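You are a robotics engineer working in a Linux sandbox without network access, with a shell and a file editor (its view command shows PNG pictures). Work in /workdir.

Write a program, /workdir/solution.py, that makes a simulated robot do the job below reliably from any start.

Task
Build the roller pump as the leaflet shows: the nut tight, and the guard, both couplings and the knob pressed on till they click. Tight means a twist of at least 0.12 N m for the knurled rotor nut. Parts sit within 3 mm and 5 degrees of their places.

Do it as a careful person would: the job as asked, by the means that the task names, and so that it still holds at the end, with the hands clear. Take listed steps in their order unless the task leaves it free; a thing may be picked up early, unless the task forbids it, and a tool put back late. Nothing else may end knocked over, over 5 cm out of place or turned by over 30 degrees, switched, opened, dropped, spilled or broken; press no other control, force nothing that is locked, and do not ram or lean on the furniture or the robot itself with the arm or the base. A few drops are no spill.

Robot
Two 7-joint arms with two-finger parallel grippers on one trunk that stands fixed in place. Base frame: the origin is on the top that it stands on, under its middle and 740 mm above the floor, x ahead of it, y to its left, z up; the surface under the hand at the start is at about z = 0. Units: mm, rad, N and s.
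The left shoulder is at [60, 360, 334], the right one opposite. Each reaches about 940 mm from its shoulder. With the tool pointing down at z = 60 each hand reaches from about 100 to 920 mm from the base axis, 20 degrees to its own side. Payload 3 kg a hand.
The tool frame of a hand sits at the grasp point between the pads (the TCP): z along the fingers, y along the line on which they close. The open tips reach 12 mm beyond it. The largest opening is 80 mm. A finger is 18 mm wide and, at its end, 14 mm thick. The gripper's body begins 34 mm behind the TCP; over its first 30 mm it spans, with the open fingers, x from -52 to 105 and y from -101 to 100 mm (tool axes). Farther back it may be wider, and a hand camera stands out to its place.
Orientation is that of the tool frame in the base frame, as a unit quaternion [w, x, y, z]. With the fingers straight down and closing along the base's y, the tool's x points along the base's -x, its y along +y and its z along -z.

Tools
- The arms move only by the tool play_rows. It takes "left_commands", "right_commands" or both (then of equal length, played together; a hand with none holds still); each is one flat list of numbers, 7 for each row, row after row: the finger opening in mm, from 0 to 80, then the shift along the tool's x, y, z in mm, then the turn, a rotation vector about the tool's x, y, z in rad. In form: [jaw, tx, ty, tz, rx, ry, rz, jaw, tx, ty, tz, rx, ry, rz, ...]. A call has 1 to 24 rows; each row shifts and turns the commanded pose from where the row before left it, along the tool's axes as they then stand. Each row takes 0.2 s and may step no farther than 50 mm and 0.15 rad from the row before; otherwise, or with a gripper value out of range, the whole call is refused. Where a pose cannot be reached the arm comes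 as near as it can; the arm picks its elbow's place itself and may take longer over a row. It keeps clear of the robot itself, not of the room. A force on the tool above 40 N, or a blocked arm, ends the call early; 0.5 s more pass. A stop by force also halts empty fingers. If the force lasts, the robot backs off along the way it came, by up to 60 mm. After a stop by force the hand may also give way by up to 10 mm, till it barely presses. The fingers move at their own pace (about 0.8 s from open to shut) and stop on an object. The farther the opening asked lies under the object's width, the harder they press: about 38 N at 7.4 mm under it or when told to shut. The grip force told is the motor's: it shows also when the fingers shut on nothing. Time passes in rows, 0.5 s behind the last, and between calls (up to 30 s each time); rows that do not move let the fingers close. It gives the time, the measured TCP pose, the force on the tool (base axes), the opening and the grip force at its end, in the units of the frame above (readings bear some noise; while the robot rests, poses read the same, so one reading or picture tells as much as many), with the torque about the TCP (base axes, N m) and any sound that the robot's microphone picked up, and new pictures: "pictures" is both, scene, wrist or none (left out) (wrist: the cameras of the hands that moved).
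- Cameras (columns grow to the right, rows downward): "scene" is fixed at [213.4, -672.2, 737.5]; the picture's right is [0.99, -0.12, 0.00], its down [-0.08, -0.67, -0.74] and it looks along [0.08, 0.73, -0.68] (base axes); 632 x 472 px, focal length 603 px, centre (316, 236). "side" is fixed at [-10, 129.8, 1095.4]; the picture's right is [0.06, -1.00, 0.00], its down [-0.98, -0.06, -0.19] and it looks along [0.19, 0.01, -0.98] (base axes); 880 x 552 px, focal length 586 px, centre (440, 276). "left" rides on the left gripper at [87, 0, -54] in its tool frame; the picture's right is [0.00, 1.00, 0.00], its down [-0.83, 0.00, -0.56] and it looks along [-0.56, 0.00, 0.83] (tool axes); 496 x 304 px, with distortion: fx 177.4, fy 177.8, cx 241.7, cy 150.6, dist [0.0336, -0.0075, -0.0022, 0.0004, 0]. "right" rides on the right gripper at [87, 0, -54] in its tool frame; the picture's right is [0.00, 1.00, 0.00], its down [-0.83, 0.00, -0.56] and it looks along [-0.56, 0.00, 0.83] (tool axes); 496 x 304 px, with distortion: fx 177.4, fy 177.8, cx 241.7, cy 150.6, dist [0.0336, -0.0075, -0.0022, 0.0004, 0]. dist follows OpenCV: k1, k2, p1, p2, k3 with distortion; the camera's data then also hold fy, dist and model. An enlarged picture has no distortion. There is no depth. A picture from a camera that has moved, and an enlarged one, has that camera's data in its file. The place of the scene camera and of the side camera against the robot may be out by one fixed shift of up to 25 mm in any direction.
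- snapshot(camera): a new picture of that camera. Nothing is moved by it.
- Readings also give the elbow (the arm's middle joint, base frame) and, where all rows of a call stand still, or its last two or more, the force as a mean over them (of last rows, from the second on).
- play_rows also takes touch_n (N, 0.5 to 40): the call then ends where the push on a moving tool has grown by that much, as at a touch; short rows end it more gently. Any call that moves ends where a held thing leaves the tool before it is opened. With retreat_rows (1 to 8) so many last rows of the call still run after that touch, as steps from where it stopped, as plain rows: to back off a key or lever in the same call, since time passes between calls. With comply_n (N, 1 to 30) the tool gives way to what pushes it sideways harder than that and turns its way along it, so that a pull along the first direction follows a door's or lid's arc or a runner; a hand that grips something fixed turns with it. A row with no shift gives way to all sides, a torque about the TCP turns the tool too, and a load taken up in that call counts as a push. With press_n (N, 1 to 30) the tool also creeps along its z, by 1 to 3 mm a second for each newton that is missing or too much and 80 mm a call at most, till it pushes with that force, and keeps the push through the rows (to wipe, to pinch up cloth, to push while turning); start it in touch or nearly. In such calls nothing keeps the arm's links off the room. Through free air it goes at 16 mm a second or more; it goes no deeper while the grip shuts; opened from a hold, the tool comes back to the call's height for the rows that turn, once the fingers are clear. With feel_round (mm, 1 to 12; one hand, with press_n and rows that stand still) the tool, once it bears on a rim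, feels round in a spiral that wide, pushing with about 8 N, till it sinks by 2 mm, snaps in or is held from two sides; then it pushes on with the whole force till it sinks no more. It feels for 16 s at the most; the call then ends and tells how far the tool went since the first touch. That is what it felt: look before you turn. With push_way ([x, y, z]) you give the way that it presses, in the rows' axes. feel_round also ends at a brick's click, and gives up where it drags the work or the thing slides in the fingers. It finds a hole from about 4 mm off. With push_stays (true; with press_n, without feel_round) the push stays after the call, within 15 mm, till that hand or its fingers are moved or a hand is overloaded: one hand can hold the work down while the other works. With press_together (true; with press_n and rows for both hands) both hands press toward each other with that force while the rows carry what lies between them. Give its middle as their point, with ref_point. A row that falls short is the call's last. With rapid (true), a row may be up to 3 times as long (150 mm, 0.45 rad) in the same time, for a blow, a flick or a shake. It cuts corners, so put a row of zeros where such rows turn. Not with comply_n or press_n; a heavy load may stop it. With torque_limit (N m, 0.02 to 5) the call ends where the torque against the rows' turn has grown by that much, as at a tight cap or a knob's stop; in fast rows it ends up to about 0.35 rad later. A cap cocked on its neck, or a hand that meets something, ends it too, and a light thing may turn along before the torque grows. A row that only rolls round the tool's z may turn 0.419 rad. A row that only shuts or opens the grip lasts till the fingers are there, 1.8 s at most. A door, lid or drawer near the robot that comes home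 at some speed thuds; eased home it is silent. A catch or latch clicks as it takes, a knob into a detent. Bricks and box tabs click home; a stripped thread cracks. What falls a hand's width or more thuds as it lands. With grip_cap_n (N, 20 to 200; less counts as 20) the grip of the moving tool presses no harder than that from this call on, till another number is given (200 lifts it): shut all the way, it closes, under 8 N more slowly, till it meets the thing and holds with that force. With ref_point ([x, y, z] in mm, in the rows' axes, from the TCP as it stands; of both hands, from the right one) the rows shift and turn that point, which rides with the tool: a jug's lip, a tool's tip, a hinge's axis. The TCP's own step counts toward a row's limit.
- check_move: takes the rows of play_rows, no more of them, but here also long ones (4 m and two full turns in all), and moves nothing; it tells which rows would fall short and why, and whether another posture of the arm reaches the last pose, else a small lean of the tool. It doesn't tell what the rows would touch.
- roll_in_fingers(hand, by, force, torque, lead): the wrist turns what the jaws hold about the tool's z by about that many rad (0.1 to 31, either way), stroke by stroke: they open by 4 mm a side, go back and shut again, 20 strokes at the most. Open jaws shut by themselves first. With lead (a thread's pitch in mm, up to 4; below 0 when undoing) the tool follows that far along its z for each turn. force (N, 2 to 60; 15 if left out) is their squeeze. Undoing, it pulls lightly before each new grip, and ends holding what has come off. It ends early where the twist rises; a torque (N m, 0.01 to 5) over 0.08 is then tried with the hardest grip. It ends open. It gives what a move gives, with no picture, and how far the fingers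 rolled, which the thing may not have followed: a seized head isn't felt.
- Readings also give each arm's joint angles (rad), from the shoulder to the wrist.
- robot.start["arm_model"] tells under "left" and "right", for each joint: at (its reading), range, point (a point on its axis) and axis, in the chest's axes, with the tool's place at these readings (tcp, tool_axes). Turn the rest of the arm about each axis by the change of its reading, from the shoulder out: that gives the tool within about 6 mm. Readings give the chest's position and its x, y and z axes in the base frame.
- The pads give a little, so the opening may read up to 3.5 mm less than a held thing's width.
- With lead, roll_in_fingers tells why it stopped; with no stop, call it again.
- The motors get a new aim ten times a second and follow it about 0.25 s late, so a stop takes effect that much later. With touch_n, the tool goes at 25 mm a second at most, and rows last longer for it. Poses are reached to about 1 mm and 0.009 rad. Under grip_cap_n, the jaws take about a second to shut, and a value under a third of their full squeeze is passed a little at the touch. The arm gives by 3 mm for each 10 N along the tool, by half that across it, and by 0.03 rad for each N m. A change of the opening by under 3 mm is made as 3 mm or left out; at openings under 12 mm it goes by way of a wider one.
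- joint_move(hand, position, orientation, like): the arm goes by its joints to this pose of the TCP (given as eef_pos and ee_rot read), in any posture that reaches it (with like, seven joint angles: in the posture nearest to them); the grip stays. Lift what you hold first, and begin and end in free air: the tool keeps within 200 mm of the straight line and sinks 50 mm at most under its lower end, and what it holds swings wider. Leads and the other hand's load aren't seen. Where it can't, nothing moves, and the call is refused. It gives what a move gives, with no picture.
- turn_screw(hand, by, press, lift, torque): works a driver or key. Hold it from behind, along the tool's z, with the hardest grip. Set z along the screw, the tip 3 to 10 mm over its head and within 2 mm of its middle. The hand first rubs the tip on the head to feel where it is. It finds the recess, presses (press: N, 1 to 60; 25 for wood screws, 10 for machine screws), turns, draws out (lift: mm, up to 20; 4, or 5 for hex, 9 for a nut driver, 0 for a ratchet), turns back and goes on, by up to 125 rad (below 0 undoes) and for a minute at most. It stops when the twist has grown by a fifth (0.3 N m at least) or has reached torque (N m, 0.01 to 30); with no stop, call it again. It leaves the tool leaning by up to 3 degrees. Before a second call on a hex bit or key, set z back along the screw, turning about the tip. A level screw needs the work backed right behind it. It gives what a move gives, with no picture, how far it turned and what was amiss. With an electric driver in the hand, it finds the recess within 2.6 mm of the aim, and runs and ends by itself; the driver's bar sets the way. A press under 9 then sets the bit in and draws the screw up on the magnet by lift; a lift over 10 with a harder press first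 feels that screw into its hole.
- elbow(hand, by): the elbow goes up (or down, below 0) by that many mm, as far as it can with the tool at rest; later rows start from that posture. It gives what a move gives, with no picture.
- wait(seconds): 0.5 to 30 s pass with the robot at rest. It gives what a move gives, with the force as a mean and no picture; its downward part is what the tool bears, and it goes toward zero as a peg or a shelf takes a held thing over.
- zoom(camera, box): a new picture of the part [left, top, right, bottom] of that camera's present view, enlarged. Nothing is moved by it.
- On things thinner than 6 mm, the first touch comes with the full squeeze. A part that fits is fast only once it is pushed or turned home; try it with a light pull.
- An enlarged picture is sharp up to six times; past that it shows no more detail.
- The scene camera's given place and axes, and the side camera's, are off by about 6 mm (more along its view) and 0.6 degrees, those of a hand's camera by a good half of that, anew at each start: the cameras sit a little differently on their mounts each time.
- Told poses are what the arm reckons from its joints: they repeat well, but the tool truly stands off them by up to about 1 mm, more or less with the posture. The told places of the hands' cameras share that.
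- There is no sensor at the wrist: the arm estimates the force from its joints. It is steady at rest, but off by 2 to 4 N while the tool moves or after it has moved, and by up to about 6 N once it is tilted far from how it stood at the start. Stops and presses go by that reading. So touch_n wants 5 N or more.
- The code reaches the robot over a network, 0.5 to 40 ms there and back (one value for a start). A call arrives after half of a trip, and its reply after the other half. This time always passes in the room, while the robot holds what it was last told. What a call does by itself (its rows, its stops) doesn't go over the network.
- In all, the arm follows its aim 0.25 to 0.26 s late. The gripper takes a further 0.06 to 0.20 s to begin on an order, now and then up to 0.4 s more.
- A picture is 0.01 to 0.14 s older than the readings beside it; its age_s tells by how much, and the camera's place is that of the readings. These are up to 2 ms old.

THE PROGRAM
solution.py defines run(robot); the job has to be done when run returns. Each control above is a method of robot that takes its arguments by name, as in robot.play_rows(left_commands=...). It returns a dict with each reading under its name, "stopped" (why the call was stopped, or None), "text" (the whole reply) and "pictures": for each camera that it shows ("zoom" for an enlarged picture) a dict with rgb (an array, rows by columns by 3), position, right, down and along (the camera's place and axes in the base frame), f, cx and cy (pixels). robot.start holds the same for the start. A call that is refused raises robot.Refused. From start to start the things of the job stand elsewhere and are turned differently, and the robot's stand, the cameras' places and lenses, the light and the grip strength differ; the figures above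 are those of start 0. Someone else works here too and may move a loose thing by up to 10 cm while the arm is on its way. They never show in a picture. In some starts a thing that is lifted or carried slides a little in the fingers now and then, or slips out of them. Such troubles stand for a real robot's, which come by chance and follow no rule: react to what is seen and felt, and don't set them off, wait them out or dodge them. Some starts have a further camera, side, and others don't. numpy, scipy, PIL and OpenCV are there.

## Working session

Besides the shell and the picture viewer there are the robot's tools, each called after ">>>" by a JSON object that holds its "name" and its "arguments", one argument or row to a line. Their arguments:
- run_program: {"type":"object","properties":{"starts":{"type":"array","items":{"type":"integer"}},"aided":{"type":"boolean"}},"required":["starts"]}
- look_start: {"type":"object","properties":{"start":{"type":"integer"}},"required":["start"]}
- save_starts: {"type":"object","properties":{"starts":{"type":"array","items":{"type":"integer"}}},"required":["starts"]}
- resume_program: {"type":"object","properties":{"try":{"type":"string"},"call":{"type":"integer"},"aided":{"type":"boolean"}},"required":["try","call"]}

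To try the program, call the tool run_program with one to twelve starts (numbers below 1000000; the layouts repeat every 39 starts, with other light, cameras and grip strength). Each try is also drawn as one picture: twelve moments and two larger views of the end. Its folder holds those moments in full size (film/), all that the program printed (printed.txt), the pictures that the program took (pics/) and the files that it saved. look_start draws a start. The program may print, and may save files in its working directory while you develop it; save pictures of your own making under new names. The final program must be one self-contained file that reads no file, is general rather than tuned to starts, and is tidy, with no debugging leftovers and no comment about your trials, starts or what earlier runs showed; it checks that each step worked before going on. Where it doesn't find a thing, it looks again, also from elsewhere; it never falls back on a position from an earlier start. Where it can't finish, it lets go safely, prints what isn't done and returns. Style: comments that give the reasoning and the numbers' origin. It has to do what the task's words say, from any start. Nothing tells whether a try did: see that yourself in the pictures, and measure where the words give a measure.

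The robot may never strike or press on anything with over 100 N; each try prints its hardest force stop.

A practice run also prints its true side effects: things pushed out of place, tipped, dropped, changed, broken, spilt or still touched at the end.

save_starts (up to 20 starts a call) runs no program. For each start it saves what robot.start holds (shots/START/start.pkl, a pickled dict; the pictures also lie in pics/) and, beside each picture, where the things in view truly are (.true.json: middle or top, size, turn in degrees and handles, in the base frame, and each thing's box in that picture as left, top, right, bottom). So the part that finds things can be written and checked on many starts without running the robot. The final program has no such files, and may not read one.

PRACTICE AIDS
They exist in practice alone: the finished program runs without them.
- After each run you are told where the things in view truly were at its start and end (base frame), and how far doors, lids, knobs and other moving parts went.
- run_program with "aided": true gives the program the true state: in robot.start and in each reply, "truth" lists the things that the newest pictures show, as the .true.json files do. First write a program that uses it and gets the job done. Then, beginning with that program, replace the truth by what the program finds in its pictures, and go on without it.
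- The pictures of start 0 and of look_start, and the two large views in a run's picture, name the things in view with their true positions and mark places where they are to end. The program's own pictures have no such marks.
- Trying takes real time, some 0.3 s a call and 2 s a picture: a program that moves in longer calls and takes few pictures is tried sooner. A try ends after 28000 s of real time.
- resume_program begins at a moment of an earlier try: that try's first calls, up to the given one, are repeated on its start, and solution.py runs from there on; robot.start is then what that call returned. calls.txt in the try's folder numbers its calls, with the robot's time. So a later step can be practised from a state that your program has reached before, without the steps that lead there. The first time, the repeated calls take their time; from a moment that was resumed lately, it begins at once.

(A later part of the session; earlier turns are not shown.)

```bash
cd /workdir && cat src/40_views.py src/50_finding.py src/55_linkage.py
```

```text
# ---------------------------------------------------------------------------------------------
# Pictures, and fitting a shape's edges to them
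# ---------------------------------------------------------------------------------------------

class View:
    """An enlarged (so undistorted) picture of a hand camera, with the tool's pose at the time."""

    def __init__(self, picture, tool, camera, scene=()):
        self.rgb, self.tool, self.camera, self.scene = picture["rgb"], tool, camera, list(scene)
        self.focal = picture["f"]
        self.centre = np.array([picture["cx"], picture["cy"]]) - 0.5  # to pixel indices
        self.size = np.array(self.rgb.shape[1::-1])
        lab = cv2.cvtColor(self.rgb.astype(np.float32) / 255, cv2.COLOR_RGB2Lab)
        # Colour counts for more than brightness, since shadows change only the latter.
        self.lab = cv2.GaussianBlur(lab * np.float32([1, 1.5, 1.5]), (0, 0), 0.8)

    @property
    def pose(self):
        return self.tool @ self.camera.mount

    @property
    def eye(self):
        return self.pose[:3, 3]

    def depth(self, points):
        return apply(inverse(self.pose), points)[..., 2]

    def project(self, points):
        local = apply(inverse(self.pose), points)
        return local[..., :2] / np.maximum(local[..., 2:], 1) * self.focal + self.centre

    def on_level(self, pixels, height):
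        """Where the rays of these pixels meet the level plane at that height."""
        slopes = (np.asarray(pixels, float) - self.centre) / self.focal
        rays = np.concatenate([slopes, np.ones_like(slopes[..., :1])], -1) @ self.pose[:3, :3].T
        return self.eye + rays * (height - self.eye[2]) / np.minimum(rays[..., 2:], -1e-3)

    def holds(self, pixels, margin=3):
        return ((pixels > margin) & (pixels < self.size - 1 - margin)).all(-1)

    def sample(self, image, pixels):
        pixels = pixels.astype(np.float32)
        return cv2.remap(image, pixels[..., 0], pixels[..., 1], cv2.INTER_LINEAR,
                         borderMode=cv2.BORDER_REPLICATE)

    def edges(self, solids, place, scene=()):
        """Points (base frame) on the shape's visible lines, and their normals in the picture."""
        eye = apply(inverse(place), self.eye)
        spacing = 5 * max(self.depth(place[:3, 3]), 60) / self.focal  # a point every 5 pixels
        lines = [line for solid in solids if solid.drawn for line in solid.edges(eye, spacing)]
        points = apply(place, np.vstack([line[0] for line in lines]))
        tangents = np.vstack([line[1] for line in lines]) @ place[:3, :3].T
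        keep = self.holds(self.project(points))
        keep[keep] = ~hidden_by([(solids, place), *scene, *self.scene], points[keep], self.eye)
        points, tangents = points[keep], tangents[keep]
        along = self.project(points + 0.1 * tangents) - self.project(points)
        along /= norm(along)[:, None] + 1e-9
        return points, np.column_stack([-along[:, 1], along[:, 0]])

    def nearest_edges(self, points, normals, reach):
        """How far along each normal the best edge within reach (pixels) lies, and its contrast."""
        offsets = np.arange(-reach - 1, reach + 1.01, 0.5)
        line = self.project(points)[:, None] + offsets[:, None] * normals[:, None]
        aside = 1.5 * normals[:, None, ::-1] * [1, -1]
        colours = sum(self.sample(self.lab, line + k * aside) for k in (-1, 0, 1)) / 3
        contrast = norm(colours[:, 2:] - colours[:, :-2])
        left, middle, right = contrast[:, :-2], contrast[:, 1:-1], contrast[:, 2:]
        offsets = offsets[2:-2]
        merit = np.sqrt(middle) * np.exp(-0.8 * (offsets / reach) ** 2)
        merit[(middle < left) | (middle <= right)] = 0
        best = np.arange(len(points)), merit.argmax(1)
        bend = np.minimum(left[best] - 2 * middle[best] + right[best], -1e-6)
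        fine = np.clip(0.25 * (left[best] - right[best]) / bend, -0.5, 0.5)
        return offsets[best[1]] + fine, np.where(merit[best] > 0, middle[best], 0)


def support(solids, place, views, scene=()):
    """The share of the shape's visible lines that have an edge in the pictures, 0 to 1."""
    hits = []
    for view in views:
        points, normals = view.edges(solids, place, scene)
        if len(points):
            offsets, contrast = view.nearest_edges(points, normals, 3)
            found = (view.project(points) + offsets[:, None] * normals)[None]
            along = normals[:, ::-1] * [0.5, -0.5]
            crossing = norm(view.sample(view.lab, found + along) - view.sample(view.lab, found - along))
            # Grain and wood give contrasts up to about 1. A true edge lies within 1.5 pixels,
            # and the colour changes across it rather than along it.
            hits.append(np.clip(contrast - 0.8 - 1.5 * crossing[0], 0, 1)
                        * np.clip(2 - np.abs(offsets), 0, 1))
    return float(np.concatenate(hits).mean()) if sum(map(len, hits)) > 12 else 0.0


def best_of(solids, place, changes, view, blur, scene=()):
    """The pose after that one of the changes (base frame) which lays most lines on edges.

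    An edge counts if it lies within `blur` (mm) of the line.
    """
    points, normals = view.edges(solids, place, scene)
    if len(points) < 5:
        return place
    pixels = view.project(apply_each(changes, points))
    across = normals * max(0.75, blur * view.focal / view.depth(place[:3, 3]))
    contrast = norm(view.sample(view.lab, pixels + across) - view.sample(view.lab, pixels - across))
    return changes[np.sqrt(np.minimum(contrast, 15)).mean(1).argmax()] @ place


def slide(solids, place, view, reach, scene=()):
    """The pose, shifted level by up to `reach`, that suits the picture best."""
    for span in (reach, reach / 4):
        shifts = [shift(*way) for way in grid([-span] * 2, [span] * 2, span / 8, 0).reshape(-1, 3)]
        place = best_of(solids, place, shifts, view, span / 12, scene)
    return place


def fit(solids, place, views, freedom, reach, scene=(), about=None, mount_freedom=(0,) * 6):
    """Move a shape till its lines lie on the pictures' edges; returns its pose.

    `freedom` is how far (mm, rad) it may be off along and about its own axes, or those of the
    pose `about`; `reach` (mm) is how far edges are looked for at first. With `mount_freedom`,
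    the mount of the views' camera is adjusted too.
    """
    frame = place if about is None else about
    within = inverse(frame) @ place
    spread = np.array([*freedom, *mount_freedom], float)
    free = spread > 0
    total = np.zeros(12)
    for share in (1, 0.8, 0.6, 0.4, 0.25, 0.15, 0, 0):
        rows, misses, weights, scales = [], [], [], []
        for view in views:
            points, normals = view.edges(solids, place, scene)
            if len(points) < 5:
                continue
            seen = apply(inverse(view.pose), points)
            pixels = max(2.5, share * reach * view.focal / seen[:, 2].mean())
            offsets, contrast = view.nearest_edges(points, normals, pixels)
            # How each point moves along its normal as it moves in the camera's frame.
            slope = np.column_stack([normals, -(normals * seen[:, :2]).sum(1) / seen[:, 2]])
            slope *= view.focal / seen[:, 2:]
            own = slope @ view.pose[:3, :3].T @ frame[:3, :3]
            rows.append(np.hstack([own, np.cross(apply(inverse(frame), points), own),
                                   -slope, -np.cross(seen, slope)]))
            misses.append(offsets)
            weights.append(np.clip(contrast / 3, 0, 1) ** 2)
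            scales.append(np.full(len(points), pixels))
        if not rows:
            break
        rows = np.vstack(rows)[:, free]
        misses, weights, scales = map(np.concatenate, (misses, weights, scales))
        step = np.zeros(12)
        # Neighbouring points share their errors, so each counts a tenth against the prior.
        for tolerance in (0.8, 0.5, 0.35, 0.3, 0.3):
            left = (misses - rows @ step[free]) / (tolerance * scales)
            weighted = rows.T * (0.1 * weights / (1 + left ** 2) ** 2)
            step[free] = np.linalg.solve(weighted @ rows + np.diag(spread[free] ** -2),
                                         weighted @ misses - total[free] / spread[free] ** 2)
        total += step
        frame = moved(frame, step[:6])
        place = frame @ within
        views[0].camera.mount = moved(views[0].camera.mount, step[6:])
    return place



# ---------------------------------------------------------------------------------------------
# Finding things: patches of colour say where to look, the outline says what is there
# ---------------------------------------------------------------------------------------------

WORK_AREA = np.array([[-40.0, -640.0], [660.0, 640.0]])  # what lies beyond is out of reach

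# Hue (degrees), its tolerance and least strength, in log colour ratios against the table's wood.
# Taking them against the wood cancels the camera's colour cast and exposure.
HUES = {"red": (5, 22, 0.25), "orange": (-42, 24, 0.25), "yellow": (-90, 22, 0.25),
        "teal": (168, 26, 0.22), "blue": (120, 22, 0.42)}


def shows(view, points, scene=()):
    """Which of the points lie in the picture, with nothing known in front of them."""
    seen = view.holds(view.project(points)) & (view.depth(points) > 20)
    seen[seen] = ~hidden_by([*scene, *view.scene], points[seen], view.eye)
    return seen


def colours(view, scene=()):
    """For each colour name, a picture that is 1 where the view has that colour."""
    red, green, blue = cv2.split(np.log(cv2.GaussianBlur(np.float32(view.rgb), (0, 0), 0.8) + 8))
    tones = np.dstack([green, red - green, blue - green])
    table = grid(*WORK_AREA, 12, 0).reshape(-1, 3)
    table = table[shows(view, table, scene)]
    wood = view.sample(tones, view.project(table)[None])[0] if len(table) > 9 else tones[::9, ::9]
    light, warm, cool = cv2.split(tones - np.median(wood.reshape(-1, 3), 0))
    hue, strength = np.degrees(np.arctan2(cool, warm)), np.hypot(warm, cool)
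    masks = {name: (np.abs(wrap(hue - middle, 360)) < tolerance) & (strength > least)
             for name, (middle, tolerance, least) in HUES.items()}
    masks["dark"] = (light < -0.5) & (strength < 0.42) & (cool > -0.03)
    # Wood is warm, so whatever has no colour of its own looks bluish beside it.
    masks["grey"] = masks["dark"] | (np.abs(hue - 115) < 35) & (strength > 0.065) & (strength < 0.42)
    masks["not wood"] = masks["dark"] | (strength > 0.09)
    return {name: np.float32(mask) for name, mask in masks.items()}


def patches(view, mask, band):
    """Middles of the patches in a mask that fill the band and stand free of their surroundings."""
    inner, outer, height = band
    corners = view.on_level(view.size * [[0, 0], [0, 1], [1, 0], [1, 1]], height)[:, :2]
    low, high = np.maximum(corners.min(0), WORK_AREA[0]), np.minimum(corners.max(0), WORK_AREA[1])
    if (high - low < 4).any():
        return []
    points = grid(low, high, 2, height)
    pixels = view.project(points)
    flat = view.sample(mask, pixels) * view.holds(pixels)
    distance = norm(grid([-outer - 9] * 2, [outer + 9] * 2, 2, 0))
    inside = (distance >= inner) & (distance <= outer)
    beside = (distance <= outer + 9) & ((distance < inner - 3) | (distance > outer + 3))
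    merit = cv2.filter2D(flat, -1, np.float32(inside / inside.sum() - beside / beside.sum()))
    merit = cv2.GaussianBlur(merit, (0, 0), 1)
    peaks = (merit > 0.15) & (merit == cv2.dilate(merit, np.ones((int(outer) | 1,) * 2)))
    return points[peaks][np.argsort(-merit[peaks])] - height * UP


def filled(view, mask, kind, places):
    """For each pose of the part, the share of it that falls on the mask."""
    pixels = view.project(apply_each(places, kind.cloud))
    return (view.sample(mask, pixels) * view.holds(pixels)).mean(1)


def settle(kind, place, view, reach, scene=()):
    """Fit a part that may slide and turn on the level face it rests on; returns a Thing."""
    place = slide(kind.solids, place, view, reach, scene)
    pivot = shift(*apply(place, [0, 0, kind.height / 2]))
    turns = kind.period or Thing(kind, place).lying
    freedom = 3, 3, 0, 0, 0, 0.15 if turns else 0
    reach = 2 + kind.radius / 25 if turns else 0.6
    place = fit(kind.solids, place, [view], freedom, reach, scene, about=pivot)
    return Thing(kind, place, support(kind.solids, place, [view], scene))


def recognise(kind, view, masks, spot, scene=()):
    """The part of this kind that best explains the patch at the spot, or None."""
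    # Blurred by a millimetre, a patch is filled best by a pose that is centred on it.
    mask, found = cv2.GaussianBlur(masks[kind.colour], (0, 0), view.focal / view.depth(spot)), []
    for rest in kind.rests:
        period = WHOLE if Thing(kind, rest).lying else kind.period
        yaws = np.arange(0, period, 0.1) if period else [0]
        slack = max(4, kind.radius / 8)
        spots = (spot + grid([-slack] * 2, [slack] * 2, slack / 3, 0)).reshape(-1, 3)
        places = np.array([turn(z=yaw) @ rest for yaw in yaws])[:, None].repeat(len(spots), 1)
        places[..., :3, 3] += spots
        places = places.reshape(-1, 4, 4)
        shares = filled(view, mask, kind, places)
        if shares.max() > 0.2:
            thing = settle(kind, places[shares.argmax()], view, slack, scene)
            thing.score *= 0.7 + 0.3 * view.holds(view.project(apply(thing.place, kind.cloud))).mean()
            thing.score *= 1 if rest is kind.rests[0] else 0.8  # in doubt, it rests as usual
            found.append(thing)
    return max(found, key=lambda thing: thing.score, default=None)


def sightings(kinds, views, scene=()):
    """All parts of these kinds that the views may show on the table, some of them doubtful.

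    Big parts come first, so that their ports and pins aren't taken for small parts.
    """
    masks, scene, found = [colours(view, scene) for view in views], list(scene), []
    for kind in sorted(kinds, key=lambda kind: -kind.radius):
        seen = []
        for view, mask in zip(views, masks):
            spots = np.reshape(patches(view, mask[kind.colour], kind.band), (-1, 3))
            hidden = hidden_by([*scene, *view.scene], spots + kind.band[2] * UP, view.eye)
            seen += [recognise(kind, view, mask, spot, scene) for spot in spots[~hidden][:10]]
        seen = distinct(thing for thing in seen if thing and thing.score > 0.4
                        and gap(scene, thing.middle * [[1, 1, 1], [1, 1, 0]]).min() > 3.5)
        if kind.radius > 30 and seen and seen[0].score > 0.6:
            seen = seen[:1]  # there is only one of each of the big parts
            scene.append((kind.solids, seen[0].place))
        found += seen
    return distinct(found)


def distinct(things):
    """The best of those sightings that would stand in each other's place."""
    kept = []
    for thing in sorted(things, key=lambda thing: -thing.score):
        if all(norm(thing.middle - other.middle) > 15 for other in kept):
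            kept.append(thing)
    return kept


# A leaflet is an A3 sheet that leans back by 138 mm over its height of 265 mm. Its frame lies in
# the middle of its lower edge, with x up the face and z out of it. It slides at a touch too light
# to be felt, so its solid is 6 mm too big all round, which is how well it is located.
LEAFLET = [block(155, 216, -90, 6, at=(150, 0))]
LEAFLET_LEAN = turn(y=-np.arctan2(265, 138))


def find_leaflets(views):
    """Poses of the leaflets: 420 mm of lower edge, with paper behind it and wood before it."""
    across = np.arange(-200, 201, 20)
    paper = apply(LEAFLET_LEAN, [(x, y, 0) for x in (5, 14) for y in across])
    front = [(x, y, 0) for x in (-14, -5) for y in across]
    ends = apply(LEAFLET_LEAN, [(x, side * y, 0) for x in (4, 9) for y in (220, 235, 250)
                                for side in (-1, 1)])
    points = grid((250, -1200), (800, 1200), 4, 0)
    votes = np.zeros(points.shape[:2], np.float32)
    for view in views:
        seen = shows(view, points.reshape(-1, 3)).reshape(votes.shape)
        votes += (2 * view.sample(colours(view)["not wood"], view.project(points)) - 1) * seen
    votes = np.clip(votes, -1, 1)
    merits, yaws = [], np.arange(-0.3, 0.31, 0.03)
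    for yaw in yaws:
        kernel = np.zeros((141, 141), np.float32)
        for probes, weight in ((paper, 0.5), (front, -0.35), (ends, -0.15)):
            cells = np.round(apply(turn(z=yaw), probes) / 4).astype(int) + 70
            np.add.at(kernel, (cells[:, 1], cells[:, 0]), weight / len(cells))
        merits.append(cv2.filter2D(votes, -1, kernel, borderType=cv2.BORDER_CONSTANT))
    merits, found = np.array(merits) * (np.abs(points[..., 0] - 490) < 120), []
    while merits.max() > 0.45:
        k, row, column = np.unravel_index(merits.argmax(), merits.shape)
        found.append(upright(*points[row, column], yaws[k]) @ LEAFLET_LEAN)
        merits[:, max(row - 90, 0):row + 90] = 0
    return found


def wall(leaflets):
    """The wall behind the table: beyond the leaflets' props, which are 200 mm deep."""
    x = max((place[0, 3] + 200 for place in leaflets), default=620)
    return [block(500, 2000, 0, 2000)], shift(x + 500)


# What stands of the robot itself on the table: the camera mast, and each arm's foot and column.
FOOT = [block(80, 80, 0, 15, at=(-80, 0)), block(22, 95, 0, 15, corner=15),
        block(75, 60, 0, 110, corner=30, at=(-75, 0)), post(76, 0, 100), post(60, 100, 334)]
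ROBOT = [([post(48, 0, 55), post(32, 55, 126), block(75, 20, 90, 102, 12, at=(-17, 0))], pose()),
         ([post(24, 0, 900)], shift(z=100) @ turn(y=-0.2)),
         (FOOT, shift(60, 360)), (FOOT, shift(60, -360))]


# ---------------------------------------------------------------------------------------------
# An arm's joints and links. A posture is seven joint angles; all works on arrays of postures.
# ---------------------------------------------------------------------------------------------

# The links as balls. Each rides on a joint, and lies so far from that joint's point along its
# axis and along the axis of another joint: joint, mm, other joint, mm, radius.
LINKS = np.array([(0, -80, 1, -40, 58), (1, -75, 0, 0, 56), (1, 0, 0, 0, 56), (1, 75, 0, 0, 56),
                  (2, -230, 1, 35, 60), (2, -160, 1, 0, 58), (2, -90, 1, 0, 58),
                  (3, -55, 2, 0, 56), (3, 55, 2, 0, 56), (3, 25, 2, -50, 62), (3, -25, 4, 50, 62),
                  (4, -280, 5, 0, 58), (4, -215, 5, 10, 56), (4, -150, 5, 55, 40),
                  (4, -85, 5, 85, 36), (5, 75, 4, 0, 55), (5, 0, 4, 0, 55)])
ELBOW, WRIST = 7, 14  # the first balls of these parts of the arm


class Linkage:
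    def __init__(self, start, side):
        model = start["arm_model"][side]
        chest = pose(start["chest position"], np.transpose(start["chest axes"]))
        self.points = apply(chest, model["point"])
        self.axes = np.array(model["axis"]) @ chest[:3, :3].T
        self.axes /= norm(self.axes)[:, None]
        self.zero, self.limits = np.array(model["at"]), np.transpose(model["range"])
        self.tool = chest @ pose(model["tcp"], np.transpose(model["tool_axes"]))
        self.twists = np.zeros((7, 4, 4))
        self.twists[:, :3, :3] = np.cross(np.eye(3), self.axes[:, None])
        self.twists[:, :3, 3] = np.cross(self.points, self.axes)
        self.sense = np.sign(self.axes[0, 2])  # the left arm is the right one's mirror image
        joint, along, other, aside, _ = LINKS.T
        self.centres = self.points[joint] + self.sense * (along[:, None] * self.axes[joint]
                                                          + aside[:, None] * self.axes[other])

    def frames(self, postures):
        """How each link has moved since the start: an array of postures by 7 by 4 by 4."""
        angles = (postures - self.zero)[..., None, None]
        frames = (np.eye(4) + np.sin(angles) * self.twists
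                  + (1 - np.cos(angles)) * (self.twists @ self.twists))
        for k in range(1, 7):
            frames[..., k, :, :] = frames[..., k - 1, :, :] @ frames[..., k, :, :]
        return frames

    def tools(self, postures):
        return self.frames(postures)[..., 6, :, :] @ self.tool

    def balls(self, postures):
        frames = self.frames(postures)[..., LINKS[:, 0], :3, :]
        return (frames[..., :3] @ self.centres[..., None])[..., 0] + frames[..., 3]

    def solve(self, tool, postures, rounds):
        """Bring postures towards a tool pose as rows do, by the least turning of the joints.

        Returns them, and by how many mm each misses the pose. A radian counts as 300 mm.
        """
        for left in range(rounds, -1, -1):
            frames = self.frames(postures)
            tools = frames[:, 6] @ self.tool
            turns = Rotation.from_matrix(tool[:3, :3] @ tools[:, :3, :3].transpose(0, 2, 1))
            misses = np.hstack([tool[:3, 3] - tools[:, :3, 3], 300 * turns.as_rotvec()])
            if left:
                axes = (frames[..., :3, :3] @ self.axes[..., None])[..., 0]
                points = (frames[..., :3, :3] @ self.points[..., None])[..., 0] + frames[..., :3, 3]
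                effects = np.dstack([np.cross(axes, tools[:, None, :3, 3] - points), 300 * axes])
                system = effects.transpose(0, 2, 1) @ effects + 50 * np.eye(6)
                steps = (effects @ np.linalg.solve(system, misses[..., None]))[..., 0]
                steps /= np.maximum(norm(steps) / 0.5, 1)[:, None]
                postures = np.clip(postures + steps, *self.limits)
        return postures, norm(misses)
```

```bash
cd /workdir && cat src/60_arm.py src/70_planning.py
```

```text
# ---------------------------------------------------------------------------------------------
# An arm with its hand and camera
# ---------------------------------------------------------------------------------------------

DOWN = pose(axes=np.diag([-1.0, 1.0, -1.0]))  # fingers down, camera on the robot's side
TOUCH = 8.0  # N: twice what the force reading is off by in a move
SEATED = 19.0  # N: twice the friction that is left in a push fit after its click


def hand_pose(position, yaw=0.0, tilt=0.0):
    """A tool pose: fingers down, turned by yaw, then leaned so that the camera rises."""
    return shift(*position) @ turn(z=yaw) @ DOWN @ turn(y=tilt)


def picture_axes(picture):
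    u, _, v = np.linalg.svd(np.column_stack([picture[k] for k in ("right", "down", "along")]))
    return u @ v


class Camera:
    """A hand camera. `told` is its given pose in the tool frame, `mount` the calibrated one."""

    def __init__(self, picture, tool):
        self.told = inverse(tool) @ pose(picture["position"], picture_axes(picture))
        self.mount = self.told.copy()
        self.matrix = np.array([[picture["f"], 0, picture["cx"]],
                                [0, picture.get("fy", picture["f"]), picture["cy"]], [0, 0, 1]])
        self.distortion = np.array(picture.get("dist", np.zeros(5)), float)
        self.size = np.array(picture["rgb"].shape[1::-1])

    def box_round(self, points):
        """The smallest box of the picture's shape, inside it, round points in the tool frame."""
        local = apply(inverse(self.mount), points)
        local[:, 2] = np.maximum(local[:, 2], norm(local[:, :2]) / 2)  # keep the lens model valid
        pixels = cv2.projectPoints(local, np.zeros(3), np.zeros(3), self.matrix, self.distortion)
        low, high = pixels[0][:, 0].min(0), pixels[0][:, 0].max(0)
        half = self.size / 2 * np.clip(((high - low) / self.size).max(), 1 / 6, 1)  # sharp to 6 x
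        middle = np.clip((low + high) / 2, half, self.size - half)
        return [int(round(edge)) for edge in (*(middle - half), *(middle + half))]


class Arm:
    def __init__(self, robot, side):
        self.robot, self.side, self.outward = robot, side, 1 if side == "left" else -1
        self.linkage = Linkage(robot.start, side)
        self.shoulder = self.linkage.points[0]
        self.wrist_middle = self.linkage.sense * self.linkage.limits[:, 6].mean()
        self.hold = pose()  # the pose of a carried part in the tool frame
        self.clicked = False  # whether a push fit was heard to click, and not to come off since
        self.note(robot.start)
        self.aim, self.jaw = self.tool, 80.0
        self.camera = Camera(robot.start["pictures"][side], self.tool)

    def note(self, reply):
        self.reply = reply
        w, x, y, z = reply[f"{self.side}_ee_rot"]
        self.tool = pose(reply[f"{self.side}_eef_pos"], Rotation.from_quat([x, y, z, w]).as_matrix())
        self.width = reply[f"{self.side}_gripper_width"]
        self.force = np.array(reply.get(f"{self.side}_mean force", reply[f"{self.side}_force"]))
        self.joints = np.array(reply[f"{self.side}_joint angles"])
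        for heard in re.findall("heard:.*", reply.get("text", "")):
            for sound in re.findall("snap|click|pop", heard):
                self.clicked = sound != "pop"

    @staticmethod
    def rows(poses, jaw):
        """The rows that lead from each of the poses to the next."""
        steps = [inverse(a) @ b for a, b in itertools.pairwise(poses)]
        return [[min(jaw, 80), *step[:3, 3], *rotation_vector(step)] for step in steps]

    def commands(self, rows):
        return {f"{self.side}_commands": [float(value) for row in rows for value in row]}

    def play(self, rows, **options):
        """Play rows, 24 to a call; returns why they were stopped, or None."""
        for first in range(0, len(rows), 24):
            self.note(self.robot.play_rows(**self.commands(rows[first:first + 24]),
                                           pictures="none", **options))
            if self.reply["stopped"]:
                self.aim = self.tool  # after a stop, the next rows start from where the tool is
                break
        return self.reply["stopped"]

    def still(self, count):
        return [[min(self.jaw, 80), 0, 0, 0, 0, 0, 0]] * count

    def move(self, *path, jaw=None, step=40.0, swing=0.14, rest=0, **options):
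        """Go through the poses; returns why the move was stopped, or None."""
        self.jaw = self.jaw if jaw is None else jaw
        for _ in range(5):
            poses = between(self.aim, path, step, swing)
            stopped = self.play(self.rows(poses, self.jaw) + self.still(rest), **options)
            if "near the robot's body" not in (stopped or ""):
                break
            # The arm keeps farther from the mast than check_move reckons with. A lower elbow
            # takes it away from there, and the rest of the path can be played.
            self.note(self.robot.elbow(hand=self.side, by=-40))
            self.aim = self.tool
            reached = np.abs((poses - self.tool) * [100, 100, 100, 1]).sum((1, 2)).argmin()
            path = poses[min(reached + 1, len(poses) - 1):]
        # The aim carries over from call to call, unless the arm was stopped or fell short.
        self.aim = self.tool if stopped or not self.is_at(path[-1], 2.5) else path[-1]
        return stopped

    def ease(self, goal, step=4.0):
        """Go gently near things, stopping at a touch; returns whether the move was stopped.

        The drives stop up to 0.7 mm short, and by the same while they keep their direction, so
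        the hand aims off by as much as it missed last time.
        """
        return self.move(shift(*self.aim[:3, 3] - self.tool[:3, 3]) @ goal, step=step, swing=0.05,
                         touch_n=TOUCH)

    def set_jaw(self, jaw):
        self.jaw = jaw
        if self.play(self.still(1)):  # a stop halts the fingers too
            self.play(self.still(1))

    def push(self, force, depth=30):
        """Push straight down, up to that force or by that many mm; then ease off.

        The arm is a spring of 3 to 6 N a millimetre, so lowering its aim by 1 mm at a time raises
        the force without the overshoot that press_n has on a hard seat.
        """
        for _ in range(depth):
            poses = self.aim, shift(z=-1) @ self.aim
            self.aim = poses[1]
            stopped = self.play(self.rows(poses, self.jaw) + self.still(3))
            note('    push', self.tool[2, 3], self.aim[2, 3], self.force) if force > 10 else 0  #DEV
            if stopped or self.force[2] > (SEATED if self.clicked else force):
                break
        # Some push is left on, since even a small pull draws a fit off again.
        self.move(shift(z=-0.5) @ self.tool, step=2)

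    def feel_for_hole(self):
        """Press lightly and feel round in a small spiral, till the part drops on."""
        self.play(self.still(5), press_n=8, feel_round=2,
                  push_way=[float(value) for value in -self.tool[2, :3]])
        pushed = self.tool
        # The aim is left as far below the tool as the arm gives, 0.3 mm for each newton.
        self.aim = pushed if self.reply["stopped"] else shift(z=-0.3 * self.force[2]) @ pushed
        self.move(pushed)

    def roll(self, angle, torque):
        """Screw on what the fingers hold, by that angle or up to that twist; they end open."""
        self.note(self.robot.roll_in_fingers(hand=self.side, by=angle, torque=torque, lead=1))
        self.aim, self.jaw = self.tool, self.width

    @property
    def lost_load(self):
        return "left the tool" in (self.reply.get("stopped") or "")

    def is_at(self, goal, within):
        error = inverse(goal) @ self.tool
        return norm(error[:3, 3]) < within and norm(rotation_vector(error)) < within / 60

    def reaches(self, path, jaw=None):
        """Whether the arm can go through these poses, clear of the robot itself."""
        rows = self.rows(between(self.aim, path, 1000, 3), self.jaw if jaw is None else jaw)
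        try:
            return "fall short" not in self.robot.check_move(**self.commands(rows))["text"]
        except self.robot.Refused:
            return False

    def hop(self, posture):
        """Go by the joints to a posture near the present one; returns whether the arm arrived."""
        goal = self.linkage.tools(posture)
        x, y, z, w = Rotation.from_matrix(goal[:3, :3]).as_quat().tolist()
        try:
            self.note(self.robot.joint_move(hand=self.side, position=goal[:3, 3].tolist(),
                                            orientation=[w, x, y, z], like=posture.tolist()))
        except self.robot.Refused:
            note('   hop refused', self.side, goal[:3, 3], posture, str(sys.exc_info()[1])[:200])  #DEV
            return False
        note('   hop off', self.joints - posture) if np.abs(self.joints - posture).max() > 0.08 else 0  #DEV
        self.aim = goal if self.is_at(goal, 2.5) else self.tool
        return not self.reply["stopped"] and np.abs(self.joints - posture).max() < 0.3

    def polar(self, tool):
        """A tool pose's distance and bearing from the shoulder, and the wrist's turn in it.

        The last two are what the first and the last joint read, or in the left arm their opposites.
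        """
        level = tool[:2, 3] - self.shoulder[:2]
        bearing = np.arctan2(level[1], level[0])
        yaw = np.arctan2(-tool[0, 1], tool[1, 1])
        return norm(level), bearing, self.wrist_middle + wrap(bearing - yaw - self.wrist_middle)

    def way(self, start, goal, height):
        """Poses that lead to the goal: up, round the shoulder at that height, and down again.

        The hand turns the way that keeps the wrist within its range.
        """
        ends = np.array([[*self.polar(end), max(end[2, 3], height)] for end in (start, goal)])
        _, sweep, twist, _ = ends[1] - ends[0]
        yaw = sweep - twist
        rest = rotation_vector(inverse(turn(z=yaw) @ start) @ goal)
        path = []
        for share in np.linspace(0, 1, 2 + int(max(abs(sweep) / 0.45, abs(yaw) / 1.5))):
            radius, bearing, _, z = ends[0] + share * (ends[1] - ends[0])
            axes = turn(z=share * yaw) @ start @ turn(*share * rest)
            level = self.shoulder[:2] + radius * np.array([np.cos(bearing), np.sin(bearing)])
            level[0] = min(level[0], max(start[0, 3], goal[0, 3], 380))  # short of the leaflet
            path.append(pose((*level, z), axes[:3, :3]))
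        return path[int(start[2, 3] >= height):] + [goal] * int(goal[2, 3] < height)

    def look(self, points):
        """An enlarged picture of the region round these points (base frame)."""
        box = self.camera.box_round(apply(inverse(self.tool), points))
        picture = self.robot.zoom(camera=self.side, box=box)["pictures"]["zoom"]
        # A picture's axes are told ten times as finely as the tool's own.
        tool = pose(self.tool[:3, 3], picture_axes(picture) @ self.camera.told[:3, :3].T)
        view = View(picture, tool, self.camera, [(fingers(self.width), tool)])
        DUMP(self, view, picture)  #DEV
        return view


def fingers(width):
    """The fingers in the tool frame, as far as they hide things from the camera."""
    parts = []
    for side in (-1, 1):
        parts.append(block(9.5, 7.5, -9.5, 12.5, at=(0, side * (width / 2 + 7.3))))
        parts.append(block(12, 12, -38, -9.5, at=(0, side * (width / 2 + 16))))
    return parts


def ball(centre, radius):
    """Six points that stand for a ball, for framing a picture."""
    return np.asarray(centre, float) + radius * np.vstack([np.eye(3), -np.eye(3)])


# ---------------------------------------------------------------------------------------------
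# Choosing poses, postures and ways. The robot keeps clear of itself but not of the room, so the
# room is checked here, with the hand and the arm as clusters of balls.
# ---------------------------------------------------------------------------------------------

# Balls as x, y, z (tool frame, jaws shut) and radius. All but the fingers have 2 mm to spare.
FINGER = np.array([(x, y, z, 4) for x in (-5, 0, 5) for y in (4, 10) for z in (8, 2, -4)]
                  + [(x, y, 10.5, 1) for x in (-7.5, 7.5) for y in (1.5, 7, 12.5)]  # the tip's edges
                  + [(0, 14, -16, 12), (0, 17, -29, 12)])
HAND = np.array([*((x, y, z, 22) for x in (-11, 11) for y in np.linspace(-82, 82, 9)
                   for z in (-57, -83)),
                 (92, 0, -62, 22), (62, 0, -80, 20),  # the camera and its bracket
                 (-40, -12, -69, 18), (-40, 12, -69, 18),  # the plug
                 (0, 0, -130, 48), (0, 0, -170, 55), (0, 0, -215, 62), (0, 0, -255, 62)])
RADII = np.concatenate([LINKS[:, 4], HAND[:, 3]])
# The robot refuses a pose that comes nearer than this to the foot or the column of either arm.
KEEP_OFF = ROBOT + [([block(128, 94, 0, 158, corner=85, at=(-33, 0)), post(65, 0, 334)], shift(60, y))
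                    for y in (-360, 360)]
CLUTTER = ([block(2000, 2000, 0, 45)], pose())  # loose things may be anywhere on the table
# An arm stays under the mast's head, and close to the table's rear edge.
BOUNDS = ([block(2000, 2000, 900, 2000), block(500, 2000, 0, 900, at=(-980, 0))], pose())
CHANCE = np.random.default_rng(0)
SCATTER = CHANCE.normal(size=(48, 7)) * np.linspace(0, 1, 48)[:, None] ** 0.5
SEED_SPREAD = np.array([0.7, 0.4, 0.9, 0.2, 0.9, 0.4, 0.6])
TUCKED = np.array([0, -0.4, 0, 2.3, 0, 1.25, 0])  # the hand points down, 430 mm out and 400 mm up
TOO_MUCH = 20.0  # the strain of a posture that can't be taken


def clearance(tools, opening, scene, load=()):
    """For each tool pose, the least gap from the hand and its load (points) to the scene.

    The opening of the jaws is one for all, or one for each pose.
    """
    tools = np.asarray(tools)
    body = apply_each(tools, HAND[:, :3])
    # Only fingers and load are meant to come down to the table.
    gaps = [np.minimum(gap(scene, body), body[..., 2]) - HAND[:, 3],
            gap(scene, apply_each(tools, np.reshape(load, (-1, 3))))]
    apart = np.reshape(opening, (-1, 1, 1)) / 2 * tools[:, None, :3, 1]
    for side in (-1, 1):
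        centres = apply_each(tools, FINGER[:, :3] * [1, side, 1]) + side * apart
        gaps.append(gap(scene, centres) - FINGER[:, 3])
    return np.hstack(gaps).min(1)


def awkwardness(arm, tools):
    """A quick guess at how hard each pose is for the arm, to try the likely ones first."""
    # The arm brings the point 207 mm behind the TCP from 200 to 800 mm from the shoulder.
    stretch = norm(apply_each(tools, np.array([[0, 0, -207]]))[:, 0] - arm.shoulder)
    cost = np.maximum(330 - stretch, 0) / 40 + np.maximum(stretch - 720, 0) / 20
    cost[(stretch < 200) | (stretch > 810)] = np.inf
    twist = np.array([arm.polar(tool)[2] - arm.wrist_middle for tool in tools])
    gaps = (gap(KEEP_OFF, apply_each(tools, HAND[:, :3])) - HAND[:, 3]).min(1)
    cost[gaps < 0] = np.inf
    return (cost + 0.04 * twist ** 2 + 3 * np.maximum(np.abs(twist) - 2.4, 0)
            + np.maximum(20 - gaps, 0) / 6)


def ranked(arm, tools, opening, scene, extra=0.0):
    """(cost, index) of the tool poses that touch nothing and may be in reach, easiest first."""
    tools = np.asarray(tools)
    costs = awkwardness(arm, tools) + extra
    likely = np.flatnonzero(costs < 25)
    if len(likely) == 0:
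        return []
    gaps = clearance(tools[likely], np.broadcast_to(opening, len(costs))[likely], scene)
    costs = costs[likely] + 6 / np.maximum(gaps, 1)
    return sorted((cost, index) for cost, index, room in zip(costs, likely, gaps) if room > 1)


def bulk(arm, postures):
    """For each posture, the centres of the balls of the arm and its hand."""
    return np.hstack([arm.linkage.balls(postures),
                      apply_each(arm.linkage.tools(postures), HAND[:, :3])])


class Space:
    """An arm among what it has to keep clear of: a scene, the robot's frame and the other arm."""

    def __init__(self, arm, scene, other_arm, opening=80.0, load=()):
        self.arm, self.linkage, self.scene = arm, arm.linkage, [*scene, BOUNDS]
        self.other_arm, self.opening, self.load = other_arm, opening, load

    def clearance(self, tools):
        return clearance(tools, self.opening, [*self.scene, CLUTTER], self.load)

    def gaps(self, postures):
        """For each posture, the least gap from the links to the scene, and that to the robot."""
        balls = bulk(self.arm, postures)
        links = balls[:, ELBOW:len(LINKS)]
        room = np.minimum(gap(self.scene, links), links[..., 2] - 30) - LINKS[ELBOW:, 4]
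        # The robot keeps its arms 12 mm apart, and a hand 8 mm from its own upper arm.
        body = cdist(balls.reshape(-1, 3), self.other_arm) - RADII - 12
        body = body.min(1).reshape(-1, len(RADII))
        body[:, ELBOW:] = np.minimum(body, gap(KEEP_OFF, balls))[:, ELBOW:]
        own = norm(balls[:, WRIST:, None] - balls[:, None, :ELBOW]) - RADII[:ELBOW] - 8
        body[:, WRIST:] = np.minimum(body[:, WRIST:], own.min(2))
        return room.min(1), (body - RADII).min(1)

    def follow(self, postures, poses):
        """How rows would take the arm through the poses from each of these postures.

        Returns postures and strains, each as an array of poses by starts. The strain grows as
        things get tight, and with the roll of upper arm and forearm, which puts things out of reach.
        """
        track, misses = [], []
        for tool in poses:
            postures, miss = self.linkage.solve(tool, postures, 3)
            track.append(postures)
            misses.append(miss)
        postures = np.vstack(track)
        room, body = self.gaps(postures)
        spare = np.abs(postures[:, None] - self.linkage.limits).min((1, 2))
        # Each of these reaches 1 at the last that will do.
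        tight = np.max([(45 - room) / 37, (35 - body) / 32, (0.25 - spare) / 0.23,
                        np.hstack(misses) / 3], 0)
        strains = 8 * tight ** 2 + TOO_MUCH * (tight > 1) + 0.6 * norm(postures[:, [2, 4]]) ** 2
        return np.array(track), strains.reshape(len(poses), -1)

    def easiest(self, path):
        """The posture at the first pose from which the others are easiest, and their strain."""
        _, bearing, twist = self.arm.polar(path[0])
        sense = self.linkage.sense
        seeds = [sense * bearing, 0, 0, 2.2, 0, 1.0, sense * twist] + SCATTER * SEED_SPREAD
        postures, _ = self.linkage.solve(path[0], np.clip(seeds, *self.linkage.limits), 20)
        track, strains = self.follow(postures, between(path[0], path[1:], 25, 0.14))
        best = strains.max(0).argmin()
        return track[0, best], strains[:, best].max()

    def route(self, goal, onward, most):
        """The lowest clear path for rows to the goal, or None. Low, a slipped part won't fall far.

        It must leave the arm in a posture with at most that strain, there and at the onward poses.
        """
        arm = self.arm
        wanted = min(14, self.clearance([arm.aim, goal]).min() - 1)
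        for height in (0, 130, 170, 220, 300, 400):
            path = arm.way(arm.aim, goal, height)
            poses = between(arm.aim, path, 15, 0.14)
            if self.clearance(poses).min() > wanted:
                _, strains = self.follow(arm.joints[None], poses + between(goal, onward, 25, 0.14))
                if (strains.max() < max(TOO_MUCH, strains[0, 0] + 1)
                        and strains[len(poses):].max() < most
                        and arm.reaches([*path, *onward], self.opening)):
                    return path
        return None

    def headroom(self, posture):
        """How far rows can easily raise the hand towards z = 220, and the posture up there."""
        tool = self.linkage.tools(posture)
        rises = np.linspace(0, max(220 - tool[2, 3], 0), 8)
        track, strains = self.follow(posture[None], [shift(z=rise) @ tool for rise in rises])
        last = np.cumprod(strains[:, 0] < strains[0, 0] + 3).sum() - 1
        return rises[last], track[last, 0]

    def margins(self, postures):
        """For each posture, the least gap from arm, hand and load to the scene and to the robot."""
        (room, body), tools = self.gaps(postures), self.linkage.tools(postures)
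        tips = apply_each(tools, np.outer((-1, 0, 1), (0, self.opening / 2, 0)))
        own = norm(tips[:, :, None] - self.linkage.balls(postures)[:, None, :ELBOW]) - RADII[:ELBOW]
        fingers = np.minimum(own.min(2) - 40, gap(KEEP_OFF, tips) - 10).min(1)
        return np.column_stack([np.minimum(room, self.clearance(tools)), np.minimum(body, fingers)])

    def hops(self, start, end):
        """Postures that lead clear of everything from one posture to another, or None.

        A tree of ways grows from each end, towards postures that are scattered between the ends
        and the tucked arm, till the two trees meet.
        """
        def line(a, b, step):
            return np.linspace(a, b, int(norm(b - a) / step) + 2)

        def farthest(a, b):
            """How far the arm gets from a towards b. Near the ends it makes do with their margins."""
            postures = line(a, b, 0.05)
            wanted = margins - 2 + cdist(postures, ends)[..., None] * [30, 10]
            clear = (self.margins(postures) > np.minimum(wanted.min(1), [30, 15])).all(1)
            return postures[max(np.cumprod(clear).sum() - 1, 0)]

        ends = np.array([start, end])
        margins, trees = self.margins(ends), ([[start]], [[end]])
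        for k in range(500):
            aim = start + CHANCE.random() * (end - start)
            aim[1:6] += CHANCE.random() * (TUCKED - aim)[1:6]
            aim = np.clip(aim + CHANCE.normal(0, min(k / 20, 0.7), 7), *self.linkage.limits * 0.97)
            aim[1] = max(aim[1], -1)  # leaning farther back, joint_move may flip the shoulder over
            for tree in (trees[k % 2], trees[1 - k % 2]):
                way = min(tree, key=lambda way: norm(way[-1] - aim))
                aim = farthest(way[-1], aim)
                tree.append([*way, aim])
            if np.allclose(trees[0][-1][-1], trees[1][-1][-1]):
                corners, hops = trees[0][-1] + trees[1][-1][-2::-1], [start]
                while len(corners) > 1:  # cut corners, in hops so short that joint_move goes straight
                    cut = next((j for j in range(len(corners) - 1, 1, -1)
                                if np.allclose(farthest(corners[0], corners[j]), corners[j])), 1)
                    hops += list(line(corners[0], corners[cut], 0.9)[1:])
                    corners = corners[cut:]
                return hops[1:]
        return None

    def swing(self, posture):
        """Rise, go by the joints, and come down in that posture; returns whether all went well."""
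        arm = self.arm
        drop, end = self.headroom(posture)
        for _ in range(3):  # where the robot refuses one way, it may well take another
            rise, start = self.headroom(arm.joints)
            hops = self.hops(start, end)
            note('   swing', arm.side, rise, drop, hops and len(hops))  #DEV
            if not hops or arm.move(shift(z=rise) @ arm.aim, step=20):
                return False
            if all(arm.hop(hop) for hop in hops):
                return not arm.move(shift(z=-drop) @ arm.aim, step=20, rest=1)
            if arm.reply["stopped"]:
                break
        return False
```

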